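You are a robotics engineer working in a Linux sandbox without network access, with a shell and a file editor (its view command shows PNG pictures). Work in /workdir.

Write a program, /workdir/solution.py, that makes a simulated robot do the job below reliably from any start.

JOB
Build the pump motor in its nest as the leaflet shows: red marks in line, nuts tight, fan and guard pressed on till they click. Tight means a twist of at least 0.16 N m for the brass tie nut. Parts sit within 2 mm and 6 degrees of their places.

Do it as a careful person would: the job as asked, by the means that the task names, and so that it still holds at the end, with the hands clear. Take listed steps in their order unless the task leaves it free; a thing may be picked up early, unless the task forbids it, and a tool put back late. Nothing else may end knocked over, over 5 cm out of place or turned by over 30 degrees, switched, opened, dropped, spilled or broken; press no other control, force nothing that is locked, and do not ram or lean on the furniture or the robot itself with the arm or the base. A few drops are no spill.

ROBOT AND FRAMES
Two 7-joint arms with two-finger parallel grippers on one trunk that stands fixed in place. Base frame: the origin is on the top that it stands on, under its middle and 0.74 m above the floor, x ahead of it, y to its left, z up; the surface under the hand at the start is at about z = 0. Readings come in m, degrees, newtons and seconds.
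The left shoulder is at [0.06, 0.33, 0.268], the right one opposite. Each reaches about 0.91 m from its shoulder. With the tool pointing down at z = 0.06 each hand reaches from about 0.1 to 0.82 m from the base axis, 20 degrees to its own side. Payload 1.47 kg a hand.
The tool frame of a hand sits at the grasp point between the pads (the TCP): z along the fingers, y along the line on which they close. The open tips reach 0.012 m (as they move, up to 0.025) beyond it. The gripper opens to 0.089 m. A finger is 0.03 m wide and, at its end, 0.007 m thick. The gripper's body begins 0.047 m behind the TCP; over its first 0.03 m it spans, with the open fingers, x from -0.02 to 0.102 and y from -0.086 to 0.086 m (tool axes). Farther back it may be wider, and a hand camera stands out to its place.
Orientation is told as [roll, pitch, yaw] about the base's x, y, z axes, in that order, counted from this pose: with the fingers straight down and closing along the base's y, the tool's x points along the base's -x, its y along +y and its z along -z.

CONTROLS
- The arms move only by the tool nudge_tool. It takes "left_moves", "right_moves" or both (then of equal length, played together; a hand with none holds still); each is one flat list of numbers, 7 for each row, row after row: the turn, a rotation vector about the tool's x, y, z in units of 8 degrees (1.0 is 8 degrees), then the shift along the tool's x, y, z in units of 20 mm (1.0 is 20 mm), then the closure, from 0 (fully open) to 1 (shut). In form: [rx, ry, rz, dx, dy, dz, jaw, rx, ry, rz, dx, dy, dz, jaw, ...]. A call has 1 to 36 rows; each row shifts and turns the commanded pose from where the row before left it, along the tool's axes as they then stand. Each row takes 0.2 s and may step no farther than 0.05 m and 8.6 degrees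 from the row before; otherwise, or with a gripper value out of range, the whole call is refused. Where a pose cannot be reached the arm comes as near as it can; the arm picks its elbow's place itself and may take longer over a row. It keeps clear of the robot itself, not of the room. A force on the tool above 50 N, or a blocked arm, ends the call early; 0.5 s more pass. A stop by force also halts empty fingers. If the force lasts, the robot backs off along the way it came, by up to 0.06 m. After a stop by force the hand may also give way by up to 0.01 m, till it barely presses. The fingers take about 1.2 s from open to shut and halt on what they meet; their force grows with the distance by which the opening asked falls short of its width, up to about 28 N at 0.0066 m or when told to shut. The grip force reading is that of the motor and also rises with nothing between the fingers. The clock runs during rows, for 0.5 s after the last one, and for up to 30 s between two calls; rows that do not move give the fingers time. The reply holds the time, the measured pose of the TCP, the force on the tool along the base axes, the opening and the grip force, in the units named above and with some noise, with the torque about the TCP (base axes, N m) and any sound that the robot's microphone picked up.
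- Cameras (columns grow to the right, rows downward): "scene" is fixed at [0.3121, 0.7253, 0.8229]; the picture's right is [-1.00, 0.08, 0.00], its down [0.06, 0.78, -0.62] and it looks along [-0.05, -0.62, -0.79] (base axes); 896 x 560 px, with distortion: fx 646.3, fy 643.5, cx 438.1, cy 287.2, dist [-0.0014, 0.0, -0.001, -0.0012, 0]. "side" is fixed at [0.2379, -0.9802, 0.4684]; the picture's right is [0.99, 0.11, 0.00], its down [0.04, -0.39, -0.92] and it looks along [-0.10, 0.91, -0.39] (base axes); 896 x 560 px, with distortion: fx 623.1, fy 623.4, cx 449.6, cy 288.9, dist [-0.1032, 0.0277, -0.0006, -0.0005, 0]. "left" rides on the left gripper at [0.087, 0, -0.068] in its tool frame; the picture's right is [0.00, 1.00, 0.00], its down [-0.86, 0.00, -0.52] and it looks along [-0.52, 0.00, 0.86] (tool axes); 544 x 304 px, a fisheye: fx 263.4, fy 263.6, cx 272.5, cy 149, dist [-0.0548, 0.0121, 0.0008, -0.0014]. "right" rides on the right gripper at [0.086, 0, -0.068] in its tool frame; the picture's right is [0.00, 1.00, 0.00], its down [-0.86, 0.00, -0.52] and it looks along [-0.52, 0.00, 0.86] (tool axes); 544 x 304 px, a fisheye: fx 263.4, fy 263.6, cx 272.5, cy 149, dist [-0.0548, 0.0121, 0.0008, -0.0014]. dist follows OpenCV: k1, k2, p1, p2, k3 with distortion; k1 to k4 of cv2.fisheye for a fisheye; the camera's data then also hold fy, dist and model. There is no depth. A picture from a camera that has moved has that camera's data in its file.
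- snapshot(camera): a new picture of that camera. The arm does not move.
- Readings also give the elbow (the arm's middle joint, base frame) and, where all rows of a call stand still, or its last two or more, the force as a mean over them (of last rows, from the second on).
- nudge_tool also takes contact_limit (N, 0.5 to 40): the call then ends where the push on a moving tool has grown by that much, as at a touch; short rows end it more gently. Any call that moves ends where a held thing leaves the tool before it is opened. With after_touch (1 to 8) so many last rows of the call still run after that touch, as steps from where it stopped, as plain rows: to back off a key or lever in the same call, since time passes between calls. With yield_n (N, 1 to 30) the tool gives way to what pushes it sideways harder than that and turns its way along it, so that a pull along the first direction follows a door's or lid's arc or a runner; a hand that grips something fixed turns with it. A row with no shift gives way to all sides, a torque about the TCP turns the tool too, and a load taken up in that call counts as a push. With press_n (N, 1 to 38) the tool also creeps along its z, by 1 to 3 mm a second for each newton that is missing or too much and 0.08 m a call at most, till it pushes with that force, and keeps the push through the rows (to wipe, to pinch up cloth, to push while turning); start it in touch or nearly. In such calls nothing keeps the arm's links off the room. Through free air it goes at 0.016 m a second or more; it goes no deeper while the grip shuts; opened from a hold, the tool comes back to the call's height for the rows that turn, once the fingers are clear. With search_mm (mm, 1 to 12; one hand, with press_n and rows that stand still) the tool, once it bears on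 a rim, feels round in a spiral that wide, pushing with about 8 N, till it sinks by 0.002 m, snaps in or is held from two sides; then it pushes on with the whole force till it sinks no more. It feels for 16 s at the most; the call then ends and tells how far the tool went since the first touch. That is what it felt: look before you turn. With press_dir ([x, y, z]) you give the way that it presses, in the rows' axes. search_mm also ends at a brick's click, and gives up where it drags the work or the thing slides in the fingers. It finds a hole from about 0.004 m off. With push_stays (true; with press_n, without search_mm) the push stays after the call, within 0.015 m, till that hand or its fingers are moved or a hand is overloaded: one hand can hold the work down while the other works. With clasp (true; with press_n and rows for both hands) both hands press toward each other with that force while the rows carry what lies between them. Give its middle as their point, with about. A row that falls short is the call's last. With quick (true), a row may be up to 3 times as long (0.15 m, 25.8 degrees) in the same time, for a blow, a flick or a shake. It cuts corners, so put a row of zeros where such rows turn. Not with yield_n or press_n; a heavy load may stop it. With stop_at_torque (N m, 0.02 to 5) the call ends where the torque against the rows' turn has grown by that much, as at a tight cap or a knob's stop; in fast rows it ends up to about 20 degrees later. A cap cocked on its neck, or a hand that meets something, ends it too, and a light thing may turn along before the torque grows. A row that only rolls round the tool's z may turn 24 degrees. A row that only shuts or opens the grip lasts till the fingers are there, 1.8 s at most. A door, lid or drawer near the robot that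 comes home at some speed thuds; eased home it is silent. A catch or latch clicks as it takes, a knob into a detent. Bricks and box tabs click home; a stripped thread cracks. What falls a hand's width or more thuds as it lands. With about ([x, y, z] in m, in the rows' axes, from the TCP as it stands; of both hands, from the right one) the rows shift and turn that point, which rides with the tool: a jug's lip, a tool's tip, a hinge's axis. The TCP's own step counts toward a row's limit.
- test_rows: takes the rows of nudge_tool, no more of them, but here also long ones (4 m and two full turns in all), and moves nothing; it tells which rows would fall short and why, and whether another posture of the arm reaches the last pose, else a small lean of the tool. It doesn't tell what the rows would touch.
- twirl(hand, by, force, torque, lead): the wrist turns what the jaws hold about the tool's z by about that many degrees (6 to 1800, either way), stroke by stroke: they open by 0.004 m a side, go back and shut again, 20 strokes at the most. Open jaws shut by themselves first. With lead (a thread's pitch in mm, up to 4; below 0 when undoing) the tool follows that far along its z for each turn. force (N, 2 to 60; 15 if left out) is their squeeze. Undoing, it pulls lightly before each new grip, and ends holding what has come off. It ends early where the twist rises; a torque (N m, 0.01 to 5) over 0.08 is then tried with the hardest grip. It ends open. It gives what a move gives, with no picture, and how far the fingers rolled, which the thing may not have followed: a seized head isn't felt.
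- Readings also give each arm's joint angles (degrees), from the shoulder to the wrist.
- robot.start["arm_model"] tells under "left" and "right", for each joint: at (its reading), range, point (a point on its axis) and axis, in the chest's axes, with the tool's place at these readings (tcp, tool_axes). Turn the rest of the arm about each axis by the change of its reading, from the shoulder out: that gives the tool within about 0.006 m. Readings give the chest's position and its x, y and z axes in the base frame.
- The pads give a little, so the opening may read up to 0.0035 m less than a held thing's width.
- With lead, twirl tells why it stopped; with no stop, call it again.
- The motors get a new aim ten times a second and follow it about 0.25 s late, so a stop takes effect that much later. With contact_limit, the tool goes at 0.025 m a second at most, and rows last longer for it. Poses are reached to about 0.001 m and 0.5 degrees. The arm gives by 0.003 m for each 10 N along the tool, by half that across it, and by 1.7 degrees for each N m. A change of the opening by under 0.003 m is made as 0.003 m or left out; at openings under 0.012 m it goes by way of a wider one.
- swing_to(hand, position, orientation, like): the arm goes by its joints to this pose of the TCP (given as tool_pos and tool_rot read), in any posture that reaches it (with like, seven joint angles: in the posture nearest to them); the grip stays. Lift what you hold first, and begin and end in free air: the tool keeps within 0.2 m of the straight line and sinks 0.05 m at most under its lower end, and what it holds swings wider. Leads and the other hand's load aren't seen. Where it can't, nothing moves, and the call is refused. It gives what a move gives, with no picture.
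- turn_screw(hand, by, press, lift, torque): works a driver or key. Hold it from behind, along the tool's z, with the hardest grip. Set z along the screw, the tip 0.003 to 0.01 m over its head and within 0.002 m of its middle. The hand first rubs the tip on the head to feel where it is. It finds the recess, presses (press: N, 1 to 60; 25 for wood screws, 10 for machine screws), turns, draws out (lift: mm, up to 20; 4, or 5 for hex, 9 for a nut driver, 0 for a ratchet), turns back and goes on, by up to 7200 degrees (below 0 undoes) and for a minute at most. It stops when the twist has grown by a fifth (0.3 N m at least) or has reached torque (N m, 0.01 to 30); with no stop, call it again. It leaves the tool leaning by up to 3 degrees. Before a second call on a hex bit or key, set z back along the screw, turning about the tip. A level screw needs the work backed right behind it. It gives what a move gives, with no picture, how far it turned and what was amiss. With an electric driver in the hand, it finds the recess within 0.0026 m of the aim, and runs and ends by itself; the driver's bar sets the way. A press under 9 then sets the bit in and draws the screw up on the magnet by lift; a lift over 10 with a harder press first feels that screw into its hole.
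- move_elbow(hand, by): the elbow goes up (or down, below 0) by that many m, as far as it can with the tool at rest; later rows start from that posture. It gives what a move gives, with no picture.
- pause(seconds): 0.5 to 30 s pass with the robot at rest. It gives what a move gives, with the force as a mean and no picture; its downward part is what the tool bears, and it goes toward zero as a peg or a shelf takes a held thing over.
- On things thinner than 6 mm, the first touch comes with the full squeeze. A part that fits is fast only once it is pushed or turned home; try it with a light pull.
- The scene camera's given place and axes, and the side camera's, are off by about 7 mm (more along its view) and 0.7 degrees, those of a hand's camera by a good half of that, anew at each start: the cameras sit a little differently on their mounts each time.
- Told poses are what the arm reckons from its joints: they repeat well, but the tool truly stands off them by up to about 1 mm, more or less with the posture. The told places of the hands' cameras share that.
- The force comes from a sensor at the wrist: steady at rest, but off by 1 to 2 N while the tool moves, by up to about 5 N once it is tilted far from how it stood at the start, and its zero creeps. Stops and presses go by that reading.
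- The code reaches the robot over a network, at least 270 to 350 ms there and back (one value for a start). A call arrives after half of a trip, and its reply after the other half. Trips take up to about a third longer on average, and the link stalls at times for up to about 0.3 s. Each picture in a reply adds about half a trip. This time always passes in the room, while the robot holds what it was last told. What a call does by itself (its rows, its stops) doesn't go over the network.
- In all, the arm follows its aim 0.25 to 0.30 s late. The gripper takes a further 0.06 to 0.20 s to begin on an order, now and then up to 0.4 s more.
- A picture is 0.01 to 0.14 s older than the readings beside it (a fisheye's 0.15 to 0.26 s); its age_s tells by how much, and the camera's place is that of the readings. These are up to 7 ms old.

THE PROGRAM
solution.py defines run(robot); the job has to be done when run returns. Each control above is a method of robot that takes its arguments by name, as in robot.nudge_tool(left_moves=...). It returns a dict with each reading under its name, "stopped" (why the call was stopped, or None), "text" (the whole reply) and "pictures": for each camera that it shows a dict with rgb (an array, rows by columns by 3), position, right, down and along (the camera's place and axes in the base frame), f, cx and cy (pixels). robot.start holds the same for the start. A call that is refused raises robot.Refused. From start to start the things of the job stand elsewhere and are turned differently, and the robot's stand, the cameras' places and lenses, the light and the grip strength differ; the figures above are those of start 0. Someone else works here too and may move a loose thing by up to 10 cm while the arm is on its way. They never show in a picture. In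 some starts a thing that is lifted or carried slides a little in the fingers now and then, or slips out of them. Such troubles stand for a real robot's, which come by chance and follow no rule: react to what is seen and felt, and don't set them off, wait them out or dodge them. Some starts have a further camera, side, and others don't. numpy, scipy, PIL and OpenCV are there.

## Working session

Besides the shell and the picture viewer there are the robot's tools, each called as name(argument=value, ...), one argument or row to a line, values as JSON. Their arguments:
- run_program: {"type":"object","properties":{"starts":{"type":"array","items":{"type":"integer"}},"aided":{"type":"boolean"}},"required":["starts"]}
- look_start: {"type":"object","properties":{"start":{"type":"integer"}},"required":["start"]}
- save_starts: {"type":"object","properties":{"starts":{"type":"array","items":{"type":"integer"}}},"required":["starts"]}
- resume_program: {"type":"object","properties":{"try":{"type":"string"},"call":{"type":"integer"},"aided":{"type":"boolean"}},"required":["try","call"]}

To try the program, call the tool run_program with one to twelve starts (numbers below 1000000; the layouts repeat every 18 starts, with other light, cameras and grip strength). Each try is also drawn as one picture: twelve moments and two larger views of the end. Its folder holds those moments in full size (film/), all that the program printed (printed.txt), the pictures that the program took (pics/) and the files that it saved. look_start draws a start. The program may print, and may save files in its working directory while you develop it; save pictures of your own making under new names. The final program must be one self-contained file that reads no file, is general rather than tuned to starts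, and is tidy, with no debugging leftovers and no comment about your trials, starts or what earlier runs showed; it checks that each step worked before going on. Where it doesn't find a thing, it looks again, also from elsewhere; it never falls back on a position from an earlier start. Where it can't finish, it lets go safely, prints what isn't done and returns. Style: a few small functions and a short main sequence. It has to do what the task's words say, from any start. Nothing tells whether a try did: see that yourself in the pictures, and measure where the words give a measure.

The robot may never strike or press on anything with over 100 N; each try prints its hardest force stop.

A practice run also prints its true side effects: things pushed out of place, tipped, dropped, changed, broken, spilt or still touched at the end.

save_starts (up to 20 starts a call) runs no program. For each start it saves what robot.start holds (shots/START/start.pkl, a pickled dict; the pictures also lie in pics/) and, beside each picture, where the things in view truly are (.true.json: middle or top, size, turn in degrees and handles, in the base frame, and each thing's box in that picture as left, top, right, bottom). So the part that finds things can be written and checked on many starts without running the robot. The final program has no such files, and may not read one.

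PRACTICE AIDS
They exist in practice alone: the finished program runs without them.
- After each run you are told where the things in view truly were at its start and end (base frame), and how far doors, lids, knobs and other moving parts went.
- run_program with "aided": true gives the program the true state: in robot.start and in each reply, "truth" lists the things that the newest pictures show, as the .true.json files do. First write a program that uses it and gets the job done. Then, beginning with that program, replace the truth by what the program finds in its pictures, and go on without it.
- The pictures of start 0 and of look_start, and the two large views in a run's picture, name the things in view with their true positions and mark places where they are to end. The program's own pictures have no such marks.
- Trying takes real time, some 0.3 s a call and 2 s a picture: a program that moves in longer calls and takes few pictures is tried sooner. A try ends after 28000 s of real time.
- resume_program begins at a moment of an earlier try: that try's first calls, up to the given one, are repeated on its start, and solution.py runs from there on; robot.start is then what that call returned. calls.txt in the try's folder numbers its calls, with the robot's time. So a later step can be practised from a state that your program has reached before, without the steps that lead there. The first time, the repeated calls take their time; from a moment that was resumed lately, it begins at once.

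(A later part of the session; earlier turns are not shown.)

```bash
cd /workdir && cat src/p2_fit.py src/p3_parts.py
```

```text
# ---------------------------------------------------------------- fitting outlines to pictures

# An outline is rows of: x, y, z of a point on a level edge, and x, y of the way across that edge.

def rim(radius, z, middle=(0, 0), span=(0, 360)):
    """A round edge; sizes in mm."""
    count = int(np.ceil((span[1] - span[0]) / 360 * np.clip(3 * radius, 12, 60)))
    out = np.array([direction(span[0] + (span[1] - span[0]) * (i + 0.5) / count)[:2] for i in range(count)])
    return np.column_stack([(middle + radius * out) * MM, np.full(count, z * MM), out])


def edge(start, end, z):
    """A straight edge; sizes in mm."""
    run = np.subtract(end, start)
    count = int(np.ceil(np.hypot(*run) / 2.5))
    points = start + run * (np.arange(count)[:, None] + 0.5) / count
    return np.column_stack([points * MM, np.full(count, z * MM), np.tile([run[1], -run[0]] / np.hypot(*run), (count, 1))])


def mirrored(*outlines, signs=((1, 1), (1, -1))):
    outline = np.concatenate(outlines)
    return np.concatenate([outline * [x, y, 1, x, y] for x, y in signs])


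ALL_ROUND = ((1, 1), (1, -1), (-1, 1), (-1, -1))


def edge_strength(view, pixels, normals):
    """How sharply the colour changes along the normals."""
    across = sum(sample(slope, pixels) * normals[..., i:i + 1] for i, slope in enumerate(view.slopes))
    return np.sqrt(np.mean(across ** 2, -1)) * (sample(view.usable, pixels) > 0.99)


def project_outline(view, camera, pose, outline):
    """The pixels of an outline's points and the picture's directions across it."""
    points = carry(pose, outline[:, :3])
    tangents = np.cross(UP, np.c_[outline[:, 3:], 0 * outline[:, 0]]) @ pose[:3, :3].T
    pixels = view.pixels(points, camera)
    along = view.pixels(points + 0.2 * MM * tangents, camera) - pixels
    return pixels, along[:, ::-1] * [1, -1] / (norm(along, axis=1, keepdims=True) + 1e-9)


def nearest_edges(view, pixels, normals, reach):
    """How far along its normal each pixel is from a strong edge, and how much that edge counts."""
    steps = np.arange(-np.ceil(2 * reach) - 1, np.ceil(2 * reach) + 2) / 2
    strength = edge_strength(view, pixels[:, None] + steps[:, None] * normals[:, None], normals[:, None])
    before, here, after = strength[:, :-2], strength[:, 1:-1], strength[:, 2:]
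    peaks = (here >= before) & (here > after) & (before > 0) & (after > 0)
    worth = peaks * here ** 2 / (here ** 2 + 16) * np.exp(-(steps[1:-1] / reach) ** 2)
    best = np.arange(len(pixels)), worth.argmax(1)
    between = (after - before)[best] / (2 * np.maximum((2 * here - before - after)[best], 1e-6))
    return steps[1:-1][best[1]] + np.clip(between, -1, 1) / 2, worth[best]


def fit_outline(views, outline, placing, spreads, reaches):
    """The values that lay an outline best on the edges in the views, and the share of it that lies on one.

    placing(values, view) gives the camera's and the part's pose; spreads tell how far from zero the values may be."""
    spreads = np.array(spreads, float)
    values = np.zeros(len(spreads))
    for reach in reaches:
        normal, pull, support, seen = np.diag(0.25 / spreads ** 2), -0.25 * values / spreads ** 2, 0, 0
        for view in views:
            pixels, normals = project_outline(view, *placing(values, view), outline)
            misses, weights = nearest_edges(view, pixels, normals, reach)
            slopes = []
            for nudge in np.diag(spreads * 0.01):
                camera, pose = placing(values + nudge, view)
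                slopes.append(np.sum((view.pixels(carry(pose, outline[:, :3]), camera) - pixels) * normals, 1))
            slopes = np.array(slopes) / (spreads[:, None] * 0.01)
            support += np.sum(weights * (np.abs(misses) < 0.8))
            seen += np.sum(sample(view.usable, pixels))
            weights /= 1 + (2.5 * misses / reach) ** 2
            normal, pull = normal + slopes * weights @ slopes.T, pull + slopes @ (weights * misses)
        values = values + np.linalg.solve(normal, pull)
    return values, support / max(seen, len(outline) / 2)


def small_motion(values):
    """A pose from a shift (m) and a rotation vector (degrees)."""
    return frame(values[:3], turn(values[3:6], 1))


def scan_outline(view, outline, pose, half, step, turns):
    """The pose near a given one, shifted and turned on the bench, at which most of an outline lies on edges."""
    shifts = grid([0, 0, 0], half, step).reshape(-1, 3)
    best = (-1.0, pose)
    for degrees in turns:
        turned = pose @ upright([0, 0, 0], degrees)
        _, normals = project_outline(view, view.pose, turned, outline)
        strength = edge_strength(view, view.pixels(carry(turned, outline[:, :3]) + shifts[:, None]), normals)
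        scores = np.mean(strength / (strength + 5), 1)
        if scores.max() > best[0]:
            best = (scores.max(), shifted(turned, shifts[scores.argmax()]))
    return best[1]


PLATE = mirrored(edge((67.35, 0), (67.35, 50), 10), edge((63, 54.55), (0, 54.55), 10), signs=ALL_ROUND)
NEST = np.concatenate([PLATE, mirrored(
    rim(40, 18, span=(27, 90)), rim(33.3, 18, span=(27, 90)), rim(31.5, 10, span=(27, 90)),
    rim(4.5, 11, middle=(58, 45)), signs=ALL_ROUND)])


def calibrate(views, nest):
    """From views of the nest: a hand camera's true place on the hand, the nest's pose, and the fit's worth."""
    mount = views[0].arm.mount
    found = [scan_outline(view, NEST, nest, 20 * MM, 2 * MM, range(-8, 9, 2)) for view in views]
    nest = upright(np.median([pose[:3, 3] for pose in found], 0), np.median([yaw_of(pose) for pose in found]))

    def placing(values, view):
        return view.tool @ mount @ small_motion(values), nest @ upright([*values[6:8], 0], values[8])

    for outline, reaches in ((PLATE, (14, 10, 8, 6, 4, 3)), (NEST, (3, 2, 1.5, 1, 1, 1))):
        values, worth = fit_outline(views, outline, placing, [5 * MM] * 3 + [0.6] * 3 + [5 * MM] * 2 + [2], reaches)
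        mount, nest = mount @ small_motion(values), placing(values, views[0])[1]
    return mount, nest, worth


# ---------------------------------------------------------------- the parts and their places

ANY_WAY = tuple(range(0, 360, 15))
ACROSS_STUDS = (90, 270)


def tube(colour, radii, heights, at=(0, 0)):
    return *at, *radii, *heights, colour


@dataclass(eq=False)
class Kind:
    """A kind of part, in mm, in a frame at its foot: x toward the red marks, y along the studs."""
    name: str
    tubes: list             # upright tubes that fill it out: x, y, inner and outer radius, bottom, top, colour
    outline: np.ndarray     # its sharp edges as seen from above
    width: float            # between the pads
    tips: float             # the height of the fingertips on it
    band: tuple             # the heights between which the pads can hold it
    middle: float = 0       # x of the point between the pads
    headings: tuple = ANY_WAY
    period: int = 0         # the turn after which it looks the same; 0 if it is round
    reversible: bool = False
    hole: int = SHADOW      # the colour that shows through it
    rest: np.ndarray = field(default_factory=frame)     # how it lies on the bench

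    @property
    def height(self):
        return max(each[5] for each in self.tubes) * MM

    @property
    def radius(self):
        return max(np.hypot(x, y) + outer for x, y, _, outer, *_ in self.tubes) * MM

    def skin(self):
        """Points on the outside of its tubes, at most about 8 mm apart."""
        return MM * np.array([np.array([x, y, z]) + outer * direction(degrees)
                              for x, y, _, outer, bottom, top, _ in self.tubes
                              for z in np.linspace(bottom, top, 2 + int((top - bottom) / 12))
                              for degrees in np.arange(0, 360, 90 if outer < 6 else 30 if outer < 18 else 15)])


def rims(z, *radii):
    return np.concatenate([rim(radius, z) for radius in radii])


def ring(name, radii, colours, height, tips, hole=SHADOW):
    tubes = [tube(colour, pair, (0, height)) for colour, pair in zip(colours, itertools.pairwise(radii))]
    return Kind(name, tubes, rims(height, *radii), 2 * radii[-1], tips, (0, height), reversible=True, hole=hole)


SHIELD = Kind(
    "end shield",
    [tube(METAL, (0, 31), (0, 22))] + [tube(METAL, (0, radius), (0, top), (0, side * y)) for side in (1, -1)
                                       for radius, top, y in ((11, 10, 33), (11.5, 10, 42), (3, 77, 44))],
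    np.concatenate([rims(22, 31, 28.8), rim(24.9, 18), rims(16, 16, 14), rim(6.8, 6),
                    mirrored(edge((11, 34), (11, 50), 10), edge((8, 53), (3, 53), 10), signs=ALL_ROUND)]),
    width=62, tips=11, band=(4, 22), headings=ACROSS_STUDS, period=180)
BEARING = ring("black-sealed bearing", (5, 7.6, 10.4, 12.7), (METAL, BLACK, METAL), 8, tips=4.3)
STATOR = Kind(
    "stator", [tube(BLACK, (17, 28), (8, 38.2)), tube(COPPER, (19.5, 24.5), (0, 46))], rim(27.9, 38.2),
    width=56, tips=20, band=(8, 38), reversible=True)
ROTOR = Kind(
    "rotor", [tube(METAL, (0, 15.2), (13, 39)), tube(METAL, (0, 5), (0, 105))], rim(15.15, 39),
    width=10, tips=83, band=(70, 105))
SPACER = ring("brass spacer", (5.2, 7.85), (BRASS,), 15, tips=8)
CRANKCASE = Kind(
    "crankcase",
    [tube(METAL, (9, 31), (0, 28))] + [tube(METAL, radii, heights, (x, side * y)) for side in (1, -1) for radii, heights, x, y in (
        ((0, 10), (16, 28), 0, 32), ((3.1, 10.5), (16, 28), 0, 43.5), ((0, 2), (17, 28), -33, 14), ((0, 2), (17, 28), -40, 14),
        ((0, 3), (17, 45), -46.4, 16.5), ((0, 3), (17, 45), -46.4, 11), ((0, 3), (17, 25), -46.4, 3.5))],
    np.concatenate([rims(28, 28.7, 16, 14), rim(9, 21), mirrored(
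        rim(31.1, 28, span=(0, 65)), rim(31.1, 28, span=(112, 140)), rim(3.1, 28, middle=(0, 44)),
        edge((10, 33), (10, 50), 28), edge((7, 53), (-7, 53), 28), edge((-10, 50), (-10, 33), 28),
        edge((-49, 18), (-49, 9), 45), edge((-43.8, 9), (-43.8, 18), 45), edge((-44, 19.2), (-49, 19.2), 45))]),
    width=80, tips=17, band=(14, 28), middle=-9, headings=ACROSS_STUDS, period=360)
NUT = Kind(
    "brass tie nut", [tube(BRASS, (2.8, 10.3), (3, 14)), tube(BRASS, (2.8, 7), (0, 3))], rims(14, 10.3, 2.8),
    width=20.6, tips=4, band=(3, 14))
ECCENTRIC = Kind(
    "eccentric",
    [tube(BLACK, (0, radius), (1, 8), (x, side * y)) for side in (1, -1)
     for radius, x, y in ((9, 9, 12), (9, 14, 5), (7, 1, 10))]
    + [tube(BLACK, (4.8, 13), (1, 8), (-1, 0)), tube(METAL, (6, 10), (8, 16), (-3, 0)), tube(METAL, (4.8, 7), (0, 16))]
    + [tube(RED, (0, 2.3), (1, 8.5), (x, 0)) for x in (18.5, 22)],
    np.concatenate([rim(10, 16, middle=(-3, 0)), rim(4.8, 16),
                    mirrored(rim(24, 8, span=(0, 62)), edge((8.8, 21.4), (-6, 13), 8))]),
    width=20, tips=9.5, band=(9, 16), middle=-3, period=360)
RED_BEARING = ring("red-sealed bearing", (9.9, 12, 14, 15.75), (METAL, RED, METAL), 8, tips=2.5, hole=SHADE)
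ROD = Kind(
    "piston rod",
    [tube(METAL, (16.7, 19.3), (0, 8))] + [tube(METAL, (0, 4.6), (1, 7), (x, 0)) for x in (-23, -30, -37, -44, -51)]
    + [tube(COPPER, (0, 2.7), (4 - half, 4 + half), (-57, y)) for y, half in ((-14, 9), (-7, 15), (0, 17), (7, 15), (14, 9))],
    np.concatenate([rim(19.2, 8, span=(-155, 155)), rim(16.7, 8), mirrored(
        edge((-22, 4.6), (-50, 4.6), 7), edge((-54.2, 0), (-54.2, 5), 20.7), edge((-59.6, 5), (-59.6, 0), 20.7))]),
    width=39, tips=2.2, band=(0, 8), headings=(0, 180), period=360, reversible=True, hole=SHADE,
    rest=frame(3.3 * MM * UP, turn([0, 1, 0], 9.6)))
COLLAR = ring("blue collar", (5, 10.9), (BLUE,), 10, tips=2.5)
FAN = Kind(
    "fan", [tube(METAL, (4.75, 24.4), (0, 14))],
    rims(14, 24.4, 22.4, 10, 4.75), width=48.8, tips=4, band=(0, 14), reversible=True)
GUARD = Kind(
    "guard",
    [tube(BLACK, (25.2, 31.9), (51, 54.4)), tube(BLACK, (0, 11.9), (51, 66))]
    + [tube(BLACK, radii, (51, 52.8)) for radii in ((15.3, 17.3), (20.4, 22.3))]
    + [tube(BLACK, (0, 3), (0, 52), 30 * direction(degrees)[:2]) for degrees in range(45, 360, 90)],
    np.concatenate([rims(54.4, 31.9, 25.2), rim(11.9, 66),
                    mirrored(edge((10.5, 8.4), (18.5, 16.4), 53), edge((16.4, 18.5), (8.4, 10.5), 53), signs=ALL_ROUND)]),
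    width=24, tips=56, band=(55.5, 66), period=90, hole=SHADE)


@dataclass(eq=False, frozen=True)
class Thing:
    """A part and where it is."""
    kind: Kind
    pose: np.ndarray

    @property
    def position(self):
        return self.pose[:3, 3]

    @property
    def centre(self):
        return carry(self.pose, self.kind.height / 2 * UP)

    def balls(self):
        return np.column_stack([carry(self.pose, self.kind.skin), np.full(len(self.kind.skin), 2 * MM)])

    def cylinders(self):
        """Upright cylinders round it: x, y, radius, bottom, top."""
        tilt, rows = np.radians(tilt_of(self.pose)), []
        for x, y, _, outer, bottom, top, _ in self.kind.tubes:
            count = 1 + int((top - bottom) * np.sin(tilt) / 8)
            length = (top - bottom) / count
            half = length / 2 * abs(np.cos(tilt)) + outer * np.sin(tilt)
            for z in bottom + length * (np.arange(count) + 0.5):
                at = carry(self.pose, np.array([x, y, z]) * MM) / MM
                rows.append((*at[:2], np.hypot(outer, length / 2 * np.sin(tilt)), at[2] - half, at[2] + half))
        return np.array(rows) * MM


@dataclass(eq=False)
class Step:
    """A step of the leaflet. Places are in mm, in the frame of the motor on the bench."""
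    kind: Kind
    place: tuple            # of the part's foot when it is home
    entry: float            # the height of its foot where it first meets the motor
    drop: float = 0         # how far short of home the fingers let it go
    headings: tuple = ANY_WAY

    @property
    def seat(self):
        return upright(np.array(self.place) * MM)


STEPS = [
    Step(SHIELD, (0, 0, 10), 18, headings=ACROSS_STUDS),
    Step(BEARING, (0, 0, 21), 26, drop=1, headings=ACROSS_STUDS),
    Step(STATOR, (0, 0, 18), 32, headings=ACROSS_STUDS),
    Step(ROTOR, (0, 0, 17), 54),
    Step(SPACER, (0, 0, 56), 122, drop=2),
    Step(CRANKCASE, (0, 0, 51), 72),
    Step(NUT, (0, 44, 79), 87),
    Step(NUT, (0, -44, 79), 87),
    Step(BEARING, (0, 0, 72), 122, drop=3),
    Step(ECCENTRIC, (0, 0, 80), 122),
    Step(RED_BEARING, (-3, 0, 88), 96),
    Step(ROD, (-3, 0, 88), 97),
    Step(COLLAR, (0, 0, 96), 122),
    Step(FAN, (0, 0, 106), 122),
    Step(GUARD, (0, 0, 74), 82),
]
```

```bash
cd /workdir && cat src/p3z_rec.py src/p4_arm.py
```

```text
# ---------------------------------------------------------------- recognising parts

def aspect(kind, pose, eye):
    """How a part looks to a hand camera at a place: points in its own frame, and the tone to be expected at each."""
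    centre, size = kind.height / 2 * UP, np.hypot(kind.radius, kind.height / 2) + 5 * MM
    eye, step = carry(inv(pose), eye), np.clip(size / 32, 0.5 * MM, 1.2 * MM)
    distance = norm(eye - centre)
    axes = Rotation.align_vectors(eye - centre, UP)[0].as_matrix()
    rays = centre + grid([0, 0, 0], size, step) @ axes.T - eye
    rays /= norm(rays, axis=-1, keepdims=True)
    depth, colours, sure = np.full(rays.shape[:2], np.inf), np.full(rays.shape[:2], BENCH), np.ones(rays.shape[:2], bool)
    for *sizes, colour in kind.tubes:
        reached, normals = meet_tube(eye, rays, *np.array(sizes) * MM)
        mirrors_bench = (rays - 2 * normals * np.sum(rays * normals, -1, keepdims=True)) @ pose[2, :3] < 0.1
        nearer = reached < depth
        depth[nearer], colours[nearer] = reached[nearer], colour
        sure[nearer] = ~(mirrors_bench[nearer] & (colour in (METAL, BRASS)))
    missed = np.isinf(depth)
    colours[missed & ndimage.binary_fill_holes(~missed)] = kind.hole
    away, nearest = ndimage.distance_transform_edt(missed, return_indices=True)
    tones = tone(cv2.GaussianBlur(PALETTE[colours], (0, 0), distance / 260 / step))
    chosen = np.random.default_rng(0).permutation(np.flatnonzero(sure & ((away * step < 5 * MM) | (colours != BENCH))))[:400]
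    points = eye + rays * depth[tuple(nearest)][..., None]
    return points.reshape(-1, 3)[chosen], tones.reshape(-1, 3)[chosen], (colours >= SHADE).ravel()[chosen]


def meet_tube(eye, rays, x, y, inner, outer, bottom, top):
    """How far rays go till they meet an upright tube (infinite if they miss it), and its normals there."""
    start, flat = eye[:2] - (x, y), rays[..., :2]
    a, b = np.sum(flat ** 2, -1) + 1e-12, flat @ start

    def crossings(radius):
        with np.errstate(invalid="ignore"):
            root = np.sqrt(b ** 2 - a * (start @ start - radius ** 2))
        return (-b - root) / a, (-b + root) / a

    (enter, leave), (bore, wall) = crossings(outer), crossings(inner)
    near, far = np.sort((np.array([bottom, top])[:, None, None] - eye[2]) / (rays[..., 2] + 1e-12), 0)
    reached = np.maximum(enter, near)
    reached = np.where((reached > bore) & (reached < wall), wall, reached)
    radial = start + flat * reached[..., None]
    normals = np.where((reached == near)[..., None], UP, np.dstack([radial / (norm(radial, axis=-1, keepdims=True) + 1e-12), 0 * a]))
    return np.where(reached <= np.minimum(leave, far), reached, np.inf), normals


def likeness(view, poses, points, tones, ground):
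    """How well a view agrees with a part's aspect at each of many poses: 1 if fully, 0 if only by chance."""
    pixels = view.pixels(carry_many(poses, points))
    seen, plain, clear = (sample(image, pixels) for image in (view.usable, view.tones, view.cleared))

    def discord(roll):
        misses = np.where(np.roll(ground, roll)[:, None], clear, plain) - np.roll(tones, roll, 0)
        return np.sum(seen * (1 - np.exp(-np.einsum("pnc,pnc->pn", misses, misses))), 1) + 1e-6

    return (1 - 2 * discord(0) / (discord(1) + discord(2))) * np.minimum(1, 1.3 * seen.mean(1))


def refine(views, thing, spreads, rounds=4, count=60):
    """The likeness and the place of a part near a given one. Spreads (mm, degrees) are along the base's axes."""
    aspects = [aspect(thing.kind, thing.pose, view.eye) for view in views]
    dice, middle, spreads = np.random.default_rng(0), np.zeros(6), np.array(spreads, float)
    pivot = frame(thing.centre)
    for _ in range(rounds):
        values = middle + np.vstack([np.zeros(6), dice.normal(0, spreads, (count, 6))])
        poses = pivot @ motions(values) @ inv(pivot) @ thing.pose
        scores = np.mean([likeness(view, poses, *each) for view, each in zip(views, aspects)], 0)
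        best = values[np.argsort(-scores)[:count // 8]]
        middle, spreads = best.mean(0), 0.3 * spreads + 0.8 * best.std(0)
    return scores.max(), Thing(thing.kind, poses[scores.argmax()])


def correlate(shown, points, tones, half):
    """How well tones at level points (in cells) go with a map of tones, at each shift."""
    shown, pattern = shown - tones.mean(0), np.zeros((2 * half + 1, 2 * half + 1, 4), np.float32)
    tones = tones - tones.mean(0)
    np.add.at(pattern, tuple(np.round(points + half).astype(int).T[:2]), np.c_[tones, np.ones(len(tones))])
    spread = cv2.matchTemplate(np.sum(shown ** 2, -1), pattern[..., 3], cv2.TM_CCORR) + np.sum(tones ** 2)
    return 2 * cv2.matchTemplate(shown, pattern[..., :3], cv2.TM_CCORR) / spread


def candidates(view, kind, rest, middle, reach):
    """The likeliest places, within reach of a spot, of a part that rests in a given way."""
    points, tones, _ = aspect(kind, rest, 2 * view.eye[2] * UP)
    points, step = carry(rest, points), view.eye[2] / 170
    half = int(norm(points[:, :2], axis=1).max() / step) + 2
    spots = grid([*middle[:2], np.median(points[:, 2])], reach + half * step, step)
    pixels, spots = view.pixels(spots), spots[half:-half, half:-half]
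    turns, found = range(0, kind.period if tilt_of(rest) < 45 else 360, 12) or [0], []
    for image, expected in ((view.tones, tones), (view.cleared, cleared(tones))):
        shown = sample(image * view.usable[..., None], pixels)
        scores = [correlate(shown, points @ turn(UP, -degrees) / step, expected, half) for degrees in turns]
        best, scores = np.argmax(scores, 0), np.max(scores, 0) * (norm((spots - middle)[..., :2], axis=-1) < reach)
        for _ in range(2):
            peak = np.unravel_index(scores.argmax(), scores.shape)
            found.append((scores[peak], Thing(kind, upright(spots[peak] * [1, 1, 0], turns[best[peak]]) @ rest)))
            scores[norm(spots - spots[peak], axis=-1) < 0.018] = 0
    return [each for each in found if each[0] > 0.3]


def best_views(views, thing, count):
    """The views that show a part best."""
    def worth(view):
        seen = sample(view.usable, view.pixels(thing.balls[:, :3])).mean()
        return (seen > 0.5) * seen ** 2 * (view.eye[2] / norm(view.eye - thing.position)) ** 4 / view.eye[2]

    return [view for view in sorted(views, key=worth, reverse=True)[:count] if worth(view) > 0]


def recognise(views, kind, searches):
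    """Places of a kind of part with their likeness, best first. A search is a view, a spot and a reach."""
    proposed = sorted((each for view, *where in searches for each in candidates(view, kind, kind.rest, *where)),
                      key=lambda each: -each[0])
    tried, found = [], []
    for _, thing in proposed:
        showing = best_views(views, thing, 3)
        if showing and len(tried) < 8 and all(np.abs(thing.pose - each.pose)[:2] @ [0.02, 0, 0, 1] @ [1, 1] > 0.012 for each in tried):
            tried.append(thing)
            found.append(refine(showing, thing, (2, 2, 0, 0, 0, 6 * bool(kind.period)), 3, 40))
    return sorted(found, key=lambda each: -each[0])

# ---------------------------------------------------------------- hand and arm

WIDEST = 0.089
CAMERA = np.array([0.087, 0.0, -0.068])
TOLD_ZERO = np.diag([-1.0, 1.0, -1.0])


def tip_reach(gap):
    """How far the fingertips stand beyond the TCP at an opening; they swing on 57 mm links."""
    return 0.0253 - 0.057 + np.sqrt(0.057 ** 2 - (gap / 2 - 0.0085) ** 2)


def finger_boxes(gap):
    """The corners of boxes round the pads and the links behind them, in the tool frame."""
    tip, half = tip_reach(gap), gap / 2
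    boxes = [((-15.5, 15.5), (0, 7.5), (-40, 0.5)), ((-10, 10), (0, 14), (-45, -9)), ((-10, 10), (0, 45), (-70, -42))]
    return [np.array([(x * MM, side * (half + y * MM), tip + z * MM) for x, y, z in itertools.product(*box)])
            for side in (1, -1) for box in boxes]


@functools.cache
def hand_balls(gap):
    """Balls (x, y, z, radius) that fill out the hand, in the tool frame."""
    finger = [(x, 3.5, z, 4) for x in (-11.5, -4, 4, 11.5) for z in (-4, -14, -28)]
    finger += [(0, 7, -16, 7), (0, 7, -30, 9), (0, 18, -48, 12), (0, 36, -66, 13)]
    body = [(0, y, -70, 26) for y in (-27, 0, 27)] + [(0, y, -120, 37) for y in (-18, 18)]
    body += [(0, 0, -170, 42), (0, 0, -230, 48), (58, 0, -102, 12), (89, 0, -81, 20)]
    finger = np.array(finger) * MM + [0, gap / 2, tip_reach(gap), 0]
    return np.concatenate([finger, finger * [1, -1, 1, 1], np.array(body) * MM])


def moved_balls(pose, balls):
    return np.column_stack([carry(pose, balls[:, :3]), balls[:, 3]])


class Arm:
    """One arm: its readings, its kinematics and its plain moves."""

    def __init__(self, cell, name):
        self.cell, self.name = cell, name
        start = cell.robot.start
        model = start["arm_model"][name]
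        chest = frame(start["chest position"], np.array(start["chest axes"]).T)
        self.at, self.limits = np.array(model["at"]), np.array(model["range"])
        self.points, self.axes = carry(chest, model["point"]), np.array(model["axis"]) @ chest[:3, :3].T
        self.tool = chest @ frame(model["tcp"], np.array(model["tool_axes"]).T)
        self.shoulder = self.points[0]
        self.side = np.sign(self.shoulder[1])
        self.asked_gap = WIDEST
        self.mount = inv(self.pose) @ told_place(start["pictures"][name])
        self.held = None
        self.parked = self.gripping = False

    def read(self, what):
        return self.cell.reading[f"{self.name}_{what}"]

    @property
    def pose(self):
        turned = Rotation.from_euler("xyz", self.read("tool_rot"), degrees=True)
        return frame(self.read("tool_pos"), turned.as_matrix() @ TOLD_ZERO)

    @property
    def joints(self):
        return np.array(self.read("joint angles"))

    @property
    def gap(self):
        return self.read("finger_gap")

    @property
    def load(self):
        """The held part where it is now."""
        return Thing(self.held.kind, self.pose @ self.held.pose)

    def chain(self, joints):
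        """The tool's pose, and each joint's point and axis, at these joint angles."""
        moved, points, axes = np.eye(4), [], []
        for point, axis, change in zip(self.points, self.axes, joints - self.at):
            points.append(carry(moved, point))
            axes.append(moved[:3, :3] @ axis)
            turned = turn(axis, change)
            moved = moved @ frame(point - turned @ point, turned)
        return moved @ self.tool, np.array(points), np.array(axes)

    def solve(self, pose, joints):
        """Joint angles for a pose, from a first guess whose third joint stays; or None."""
        free = [0, 1, 3, 4, 5, 6]
        for _ in range(20):
            tool, points, axes = self.chain(joints)
            miss = np.r_[pose[:3, 3] - tool[:3, 3], 0.3 * cv2.Rodrigues(pose[:3, :3] @ tool[:3, :3].T)[0][:, 0]]
            if norm(miss) < 0.3 * MM:
                return wrap(joints - self.limits.mean(1)) + self.limits.mean(1)
            slopes = np.c_[np.cross(axes, tool[:3, 3] - points), 0.3 * axes][free]
            step = np.degrees(np.linalg.solve(slopes @ slopes.T + 1e-5 * np.eye(6), slopes @ miss))
            joints[free] += step * min(1.0, 25 / np.abs(step).max())
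        return None

    def posture(self, pose):
        """Joint angles for a pose, well within their ranges and with the elbow high; or None."""
        if norm(carry(pose, [0, 0, -0.247]) - self.shoulder) > 0.71:
            return None
        toward, sense = bearing(pose[:3, 3] - self.shoulder), np.sign(self.axes[0, 2])
        roll = sense * wrap(toward - yaw_of(pose))
        for swivel in (0, 25, -25):
            joints = self.solve(pose, np.array([sense * toward - swivel, 0, swivel, 120, 0, 60, roll]))
            if joints is not None:
                spare = np.minimum(joints - self.limits[:, 0], self.limits[:, 1] - joints)
                if np.all(spare > [5, 5, 5, 3, 85, 5, 10]) and joints[1] > -68 and joints[3] > 42:
                    return joints
        return None

    def balls(self, joints, load=None):
        """Balls that fill out the hand with its load, and balls for the links."""
        tool, points, _ = self.chain(joints)
        shoulder, elbow, wrist = points[1], points[3], points[5]
        links = [(*(a + t * (b - a)), 0.065) for a, b in ((shoulder, elbow), (elbow, wrist)) for t in (0.33, 0.66, 1)]
        load = load or self.held
        hand = np.concatenate([hand_balls(self.asked_gap), load.balls]) if load else hand_balls(self.asked_gap)
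        return moved_balls(tool, hand), np.array(links)

    def cylinders(self, joints):
        """Cylinders for the room that this arm claims from the other."""
        x, y, z, radius = np.concatenate(self.balls(joints)).T
        return np.column_stack([x, y, radius + 0.04, z - radius - 0.04, z + radius + 0.04])[radius > 0.005]

    def swing(self, pose, joints):
        told = Rotation.from_matrix(pose[:3, :3] @ TOLD_ZERO).as_euler("xyz", degrees=True)
        self.parked = False
        return self.cell.call("swing_to", hand=self.name, position=pose[:3, 3].tolist(),
                              orientation=told.tolist(), like=joints.tolist())

    def rows(self, pose, step=0.04):
        """Rows for a straight move from where the tool is."""
        start = self.pose
        shift = pose[:3, 3] - start[:3, 3]
        spin = np.degrees(cv2.Rodrigues(start[:3, :3].T @ pose[:3, :3])[0][:, 0])
        count = int(np.clip(np.ceil(norm(shift) / step), max(1, np.ceil(norm(spin) / 8)), 30))
        rows, axes = [], start[:3, :3]
        for _ in range(count):
            rows += [*(spin / count / 8), *(axes.T @ shift / count / 0.02), self.closure]
            axes = axes @ turn(spin / count, 1)
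        return [float(value) for value in rows]

    @property
    def closure(self):
        return 1.0 if self.gripping else float(np.clip(1 - self.asked_gap / WIDEST, 0, 1))

    def still(self, count):
        return [0.0, 0.0, 0.0, 0.0, 0.0, 0.0, self.closure] * count

    def nudge(self, rows, **options):
        return self.cell.call("nudge_tool", **{f"{self.name}_moves": rows}, **options)

    def move(self, pose, step=0.04, rest=0, **options):
        return self.nudge(self.rows(pose, step) + self.still(rest), **options)

    def rise(self, height, step=0.04, **options):
        return self.move(shifted(self.pose, height * UP), step, **options)

    def open_to(self, gap):
        self.asked_gap, self.gripping, self.held = min(gap, WIDEST), False, None
        return self.nudge(self.still(1))

    def grip(self):
        self.gripping = True
        self.nudge(self.still(2))
        self.asked_gap = self.gap

    def look(self, settled=False):
        """A picture from the hand's camera, once the arm has come to rest."""
        if not settled:
            self.nudge(self.still(1))
        picture = self.cell.robot.snapshot(camera=self.name)["pictures"][self.name]
        return View(picture, self)
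```

```bash
cd /workdir && cat src/p5_cell.py src/p6_see.py src/p7_skills.py
```

```text
# ---------------------------------------------------------------- the work cell

# Obstacles are upright cylinders: x, y, radius, bottom, top.
MAST = np.array([(0, 0, 0.049, 0, 0.085)]
                + [(x, 0, 0.031, 0.083, 0.112) for x in np.linspace(-0.085, 0.05, 6)]
                + [(0.01 - 0.18 * z, 0, 0.025, z - 0.03, z + 0.03) for z in np.arange(0.14, 0.8, 0.06)])
ARM_FOOT = np.array([(0, 0, 0.065, 0, 0.015), (0, 0, 0.05, 0, 0.2), (0, 0, 0.07, 0.2, 0.33), (-0.06, 0, 0.025, 0, 0.07)])
LEAFLET = np.array([0.193, 0.42, 0.265])
WALL_BEHIND_NEST = 0.46
CLUTTER, LEAST_ROOM = 0.02, 0.012
JOINT_SWEEP = np.radians([0.5, 0.5, 0.3, 0.4, 0.25, 0.3, 0.1])
LOOK_HEIGHT, LOOK_PITCH = 0.18, 20
SURVEY_HEIGHT, SURVEY_PITCH = 0.39, 28


def distance_to(balls, cylinders):
    """The room that is left between each ball and its nearest cylinder."""
    if not len(cylinders):
        return np.ones(len(balls))
    aside = norm(balls[:, None, :2] - cylinders[:, :2], axis=2) - cylinders[:, 2]
    above = np.maximum(balls[:, 2:3] - cylinders[:, 4], cylinders[:, 3] - balls[:, 2:3])
    room = np.where((aside > 0) & (above > 0), np.hypot(aside, above), np.maximum(aside, above))
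    return room.min(1) - balls[:, 3]


class Cell:
    """The robot and what it knows of the bench."""

    def __init__(self, robot):
        self.robot, self.reading = robot, robot.start
        self.arms = [Arm(self, name) for name in ("left", "right")]
        self.nest = self.leaflet = None
        self.things, self.built = [], []

    def call(self, control, **arguments):
        self.reading = getattr(self.robot, control)(**arguments)
        return self.reading

    def other(self, arm):
        return self.arms[arm is self.arms[0]]

    def fixed_obstacles(self, arm=None, without=None):
        """Cylinders for the things on the bench and for the robot's stand, as wide as an arm has to shun it."""
        solids = [MAST] + [ARM_FOOT + [*each.shoulder[:2], 0.015 if each is arm else 0.04, 0, 0] for each in self.arms]
        return np.concatenate(solids + [thing.cylinders for thing in self.things + self.built if thing is not without])

    def room_at_wall(self, balls):
        """The room that is left to the wall and to the leaflet before it."""
        if self.nest is None:
            return 1.0
        room = WALL_BEHIND_NEST - carry(inv(self.nest), balls[:, :3])[:, 0]
        if self.leaflet is not None:
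            x, y, z = carry(inv(self.leaflet), balls[:, :3]).T
            deep, wide, high = LEAFLET
            slope = (z * deep - (x + deep / 2) * high) / np.hypot(deep, high)
            room = np.minimum(room, np.max([slope, np.abs(y) - wide / 2, z - high, np.abs(x) - deep / 2], 0) - 0.012)
        return float(np.min(room - balls[:, 3]))

    def room(self, arm, joints, obstacles, load=None):
        """The least room that an arm has in a posture."""
        hand, links = arm.balls(joints, load)
        return min(distance_to(np.concatenate([hand, links[3:]]), obstacles).min(),
                   self.room_at_wall(np.concatenate([hand, links])), np.min(hand[:, 2] - hand[:, 3]) - CLUTTER)

    def reach(self, arm, pose, obstacles, load=None):
        """A posture for a pose in free air, or None."""
        if distance_to(moved_balls(pose, hand_balls(arm.asked_gap)), obstacles).min() < LEAST_ROOM:
            return None
        joints = arm.posture(pose)
        return joints if joints is not None and self.room(arm, joints, obstacles, load) >= LEAST_ROOM else None

    def route(self, arm, pose, joints):
        """Postures that lead an arm to a pose by free ways: straight, over the top, or round about."""
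        other = self.other(arm)
        obstacles = np.concatenate([self.fixed_obstacles(arm), other.cylinders(other.joints)])
        ends = [(end, self.room(arm, end, obstacles) - 0.004) for end in (arm.joints, joints)]

        def free(stops, margin):
            for a, b in itertools.pairwise(stops):
                for between in np.linspace(a, b, 3 + int(np.abs(b - a) @ JOINT_SWEEP / 0.025))[1:]:
                    needed = min(margin, *(room + 0.08 * np.abs(between - end) @ JOINT_SWEEP for end, room in ends))
                    if self.room(arm, between, obstacles) < needed:
                        return False
            return True

        for height in (0, 0.17, 0.22, 0.27, 0.33):
            stops = [arm.posture(shifted(end, (height - end[2, 3]) * UP))
                     for end in (arm.pose, pose) if end[2, 3] < height - 0.02]
            stops = [arm.joints] + [stop for stop in stops if stop is not None] + [joints]
            if free(stops, 0.025):
                return stops
        trees, dice = ([[arm.joints]], [[joints]]), np.random.default_rng(0)
        for attempt in range(300):
            toward = (arm.joints[0] + dice.uniform() * (joints[0] - arm.joints[0])) * np.sign(arm.axes[0, 2])
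            toward += dice.normal(0, 10 + attempt / 10)
            place = arm.shoulder * [1, 1, 0] + dice.uniform(0.14, 0.45) * direction(toward) + dice.uniform(0.15, 0.5) * UP
            stop = arm.posture(tool_pose(place, toward + dice.uniform(-160, 160)))
            margin = 0.025 if attempt < 60 else LEAST_ROOM
            if stop is None or self.room(arm, stop, obstacles) < margin:
                continue
            joined = []
            for tree in trees:
                nearest = sorted(tree, key=lambda way: np.abs(way[-1] - stop).sum() + 40 * len(way))[:2]
                way = next((way for way in nearest if free([way[-1], stop], margin)), None)
                if way is not None:
                    tree.append(way + [stop])
                    joined.append(way)
            if len(joined) == 2:
                return joined[0] + [stop] + joined[1][::-1]
        return None

    def travel(self, arm, pose, joints):
        """Swings an arm to a pose. Tells whether it got there."""
        stops = self.route(arm, pose, joints)
        if stops is None:
            return False
        try:
            for a, b in itertools.pairwise(stops):
                for stop in np.linspace(a, b, 2 + int(abs(b[0] - a[0]) / 80))[1:]:
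                    if arm.swing(pose if np.allclose(stop, joints) else arm.chain(stop)[0], stop)["stopped"]:
                        return False
        except self.robot.Refused:
            return False
        return norm(arm.pose[:3, 3] - pose[:3, 3]) < 5 * MM

    def parkings(self, arm):
        """Poses and postures out of the way, as far to the arm's own side as the wall allows."""
        obstacles, inward = self.fixed_obstacles(arm), bearing(self.nest[:3, 3] - arm.shoulder)
        for toward, radius in itertools.product((95, 70, 45, 20, 0, -20, -40), (0.42, 0.3)):
            sweep = [arm.shoulder + radius * direction(on) for on in np.linspace(inward, arm.side * toward, 8)]
            if self.room_at_wall(np.array([(x, y, 0.4, 0.09) for x, y, _ in sweep])) < 0:
                continue
            for twist in (0, 90, -90):
                pose = tool_pose(sweep[-1] * [1, 1, 0] + 0.38 * UP, arm.side * toward + twist)
                joints = self.reach(arm, pose, obstacles)
                if joints is not None and self.room(arm, joints, obstacles) > 0.03:
                    yield pose, joints
                    break

    def goto(self, arm, pose, joints):
        """Parks the other arm and swings this one to a pose. Tells whether it got there."""
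        other = self.other(arm)

        def apart_at(posture):
            return distance_to(np.concatenate(arm.balls(joints)), other.cylinders(posture)).min() > 0.02

        if not (other.parked and apart_at(other.joints)):
            spots = itertools.islice((spot for spot in self.parkings(other) if apart_at(spot[1])), 3)
            other.parked = any(self.travel(other, *spot) for spot in spots)
        return apart_at(other.joints) and self.travel(arm, pose, joints)

    def lookouts(self, target, height, pitch, arms, headings, places):
        """Poses from which a hand camera sees a point, as (cost, arm, pose), cheapest first."""
        options = []
        for arm, heading, (aside, toward, higher) in itertools.product(arms, headings, places):
            eye = np.r_[target[:2], height + higher] + aside * direction(toward)
            ahead = (target - eye) @ direction(heading)
            pose = tool_pose([0, 0, 0], heading, pitch + np.degrees(np.arctan2(ahead, eye[2] - target[2])))
            pose = shifted(pose, eye - carry(pose, CAMERA))
            roll = abs(wrap(heading - bearing(target - arm.shoulder)))
            cost = 10 * aside + 8 * higher + 0.3 * arm.parked + roll / 500 + abs(apart(target, arm.shoulder) - 0.38) / 2
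            options.append((cost, arm, pose))
        return sorted(options, key=lambda option: option[0])

    def look_at(self, target, height=LOOK_HEIGHT, pitch=LOOK_PITCH, arms=None, headings=range(0, 360, 30), places=None):
        """A picture of a point from as straight above as can be, or None."""
        if places is None:
            places = [(0, 0, higher) for higher in (0, 0.04, 0.1)]
            places += itertools.product((0.05, 0.1, 0.16), range(0, 360, 45), (0, 0.06))
        obstacles, failures = {arm: self.fixed_obstacles(arm) for arm in self.arms}, 0
        for _, arm, pose in self.lookouts(target, height, pitch, arms or self.arms, headings, places):
            sight = np.linspace(carry(pose, CAMERA), target, 16)[:-2]
            sight = np.column_stack([sight, np.full(len(sight), 0.008)])[sight[:, 2] > 0.08]
            joints = self.reach(arm, pose, obstacles[arm]) if distance_to(sight, MAST).min() > 0 else None
            if joints is None:
                continue
            if self.goto(arm, pose, joints):
                return arm.look()
            failures += 1
            if failures == 8:
                break
        return None

# ---------------------------------------------------------------- measuring parts

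def fit_pose(views, outline, pose, spreads, reaches=(3, 2, 1.5, 1, 1)):
    """The pose near a given one that fits the views best, and the fit's worth. Spreads are in mm and degrees."""
    values, worth = fit_outline(views, outline, lambda values, view: (view.pose, pose @ small_motion(values)),
                                np.multiply(spreads, [MM] * 3 + [1] * 3), reaches)
    return pose @ small_motion(values), worth


def in_sight(view, outline, pose, cylinders):
    """The part of an outline that no cylinder hides."""
    points = carry(pose, outline[:, :3])
    rays = points + np.linspace(0.01, 0.8, 40)[:, None, None] * (view.eye - points)
    room = distance_to(np.c_[rays.reshape(-1, 3), np.zeros(rays.size // 3)], cylinders)
    return outline[room.reshape(len(rays), -1).min(0) > 0.5 * MM]


def moved_outline(pose, outline):
    return np.column_stack([carry(pose, outline[:, :3]), outline[:, 3:] @ pose[:2, :2].T])


def sight_motor(cell, view, load):
    """The pose of the motor as far as it is built, seen past a held part, and the fit's worth."""
    if not cell.built:
        outline = moved_outline(upright([0, 0, 0], 90), in_sight(view, NEST, cell.nest, load.cylinders))
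    else:
        outline = []
        for index, thing in enumerate(cell.built):
            hiding = np.concatenate([each.cylinders for each in cell.built[index + 1:] + [load]])
            outline.append(moved_outline(STEPS[index].seat, in_sight(view, thing.kind.outline, thing.pose, hiding)))
        outline = np.concatenate(outline)
    return fit_pose([view], outline, cell.motor, (1.5, 1.5, 0.3, 0.01, 0.01, 1.5))


def bench_share(view, points, hiding):
    """The share of bare bench among those points that a view shows."""
    points = in_sight(view, points, frame(), hiding)
    pixels = view.pixels(points)
    seen = sample(view.usable, pixels) > 0.99
    return float(np.mean(sample(view.green, pixels)[seen] > 0.45)) if seen.any() else 0.0

# ---------------------------------------------------------------- picking and placing

LEANS = (0, -10, -20, -30, 10, 20)


def backed(pose, distance):
    return pose @ frame([0, 0, -distance])


def approach_gap(kind):
    return min(kind.width * MM + 0.016, WIDEST)


def fittings(cell, step, arm, grasp):
    """Ways to bring a grasped part home: its turn, and the tool's pose and posture over the motor; best first."""
    obstacles, load = cell.fixed_obstacles(arm), Thing(step.kind, inv(grasp))
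    top = max([thing.cylinders[:, 4].max() for thing in cell.built], default=0.03)
    lift = top + 0.022 - step.seat[2, 3] - min(solid[3] for solid in step.kind.solids) * MM
    spins = [spin for spin in range(0, 360, step.kind.period or 15) if round(yaw_of(grasp) + spin) % 360 in step.headings]
    outward = bearing(cell.motor[:3, 3] - arm.shoulder) - yaw_of(cell.motor) - yaw_of(grasp)
    for spin in sorted(spins, key=lambda spin: abs(wrap(spin - outward)))[:8]:
        home = cell.motor @ step.seat @ upright([0, 0, 0], spin) @ grasp
        hover = shifted(home, lift * UP)
        joints = cell.reach(arm, hover, obstacles, load)
        if joints is not None and arm.posture(home) is not None:
            yield spin, hover, joints


def takings(cell, thing, arm, lean, view=None):
    """Grasps that an arm can reach: the grasp, and the tool's pose and posture over it; best first."""
    kind, obstacles = thing.kind, cell.fixed_obstacles(arm, without=thing)
    outward = bearing(thing.position - arm.shoulder) - yaw_of(thing.pose)
    fingers = hand_balls(approach_gap(kind))

    def cost(heading):
        low = moved_balls(thing.pose @ kind.grasp(heading, lean), fingers)
        low = low[low[:, 2] < 0.035, :3] * [1, 1, 0]
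        crowded = 1 - bench_share(view, low, thing.cylinders) if view and len(low) else 0
        return abs(wrap(heading - outward)) + 600 * crowded

    for heading in sorted(kind.headings, key=cost):
        grasp = kind.grasp(heading, lean)
        pose = thing.pose @ grasp
        if distance_to(moved_balls(pose, fingers), obstacles).min() < 2 * MM or arm.posture(pose) is None:
            continue
        above = backed(pose, kind.height - kind.tips * MM + 0.035)
        joints = cell.reach(arm, above, obstacles)
        if joints is not None:
            yield grasp, above, joints


def plan_taking(cell, step, thing, view=None, direct=False):
    """The arm and grasp for a part, and whether it can go home in that grasp; or None."""
    arms = sorted(cell.arms, key=lambda arm: abs(apart(thing.position, arm.shoulder) - 0.4) + 0.15 * arm.parked)
    for arm in arms:
        for grasp, above, joints in takings(cell, thing, arm, 0, view):
            if next(fittings(cell, step, arm, grasp), None):
                return arm, grasp, above, joints, True
            if not thing.kind.period:
                break
    for lean, arm in itertools.product(() if direct else LEANS, arms):
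        for taking in takings(cell, thing, arm, lean, view):
            return arm, *taking, False
    return None


def free_spots(cell, kind):
    """Places on the bench with room for a part and the fingers, those between the arms first."""
    spots = carry(cell.nest, grid([0, 0, 0], 0.33, 0.03).reshape(-1, 3))
    x, y, _ = np.abs(carry(inv(cell.nest), spots)).T
    room = np.minimum(distance_to(np.c_[spots + 0.012 * UP, 0 * x], cell.fixed_obstacles()), np.hypot(
        np.maximum(x - 0.068, 0), np.maximum(y - 0.055, 0)))
    spots = spots[(room > kind.radius + 0.035) & (x < 0.2)]
    return sorted(spots, key=lambda spot: max(abs(apart(spot, arm.shoulder) - 0.4) for arm in cell.arms))


def set_aside(cell, step, arm):
    """Stands the held part on a bare spot from where it can go home."""
    kind, obstacles = arm.held.kind, cell.fixed_obstacles(arm)
    for spot in free_spots(cell, kind):
        outward = bearing(spot - arm.shoulder) - yaw_of(inv(arm.held.pose))
        for spin in (0, 60, -60):
            thing = Thing(kind, upright(spot, outward + spin) @ kind.rest)
            down = thing.pose @ inv(arm.held.pose)
            above = shifted(down, 0.06 * UP)
            joints = cell.reach(arm, above, obstacles)
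            if joints is not None and arm.posture(down) is not None and plan_taking(cell, step, thing, direct=True):
                break
        else:
            continue
        if not cell.goto(arm, above, joints):
            continue
        around = grid(spot, kind.radius + 0.03, 4 * MM).reshape(-1, 3)
        if bench_share(arm.look(), around[norm(around - spot, axis=1) < kind.radius + 0.03], arm.load.cylinders) < 0.97:
            continue
        arm.move(shifted(down, 6 * MM * UP), 0.012)
        arm.move(shifted(down, -3 * MM * UP), 0.8 * MM, contact_limit=3)
        arm.open_to(approach_gap(kind))
        arm.move(shifted(down, (kind.height - kind.tips * MM + 0.04) * UP), 0.015)
        cell.things.append(thing if kind.period else Thing(kind, upright(spot)))
        return
    raise Trouble(f"no bare spot for the {kind.name}")
```

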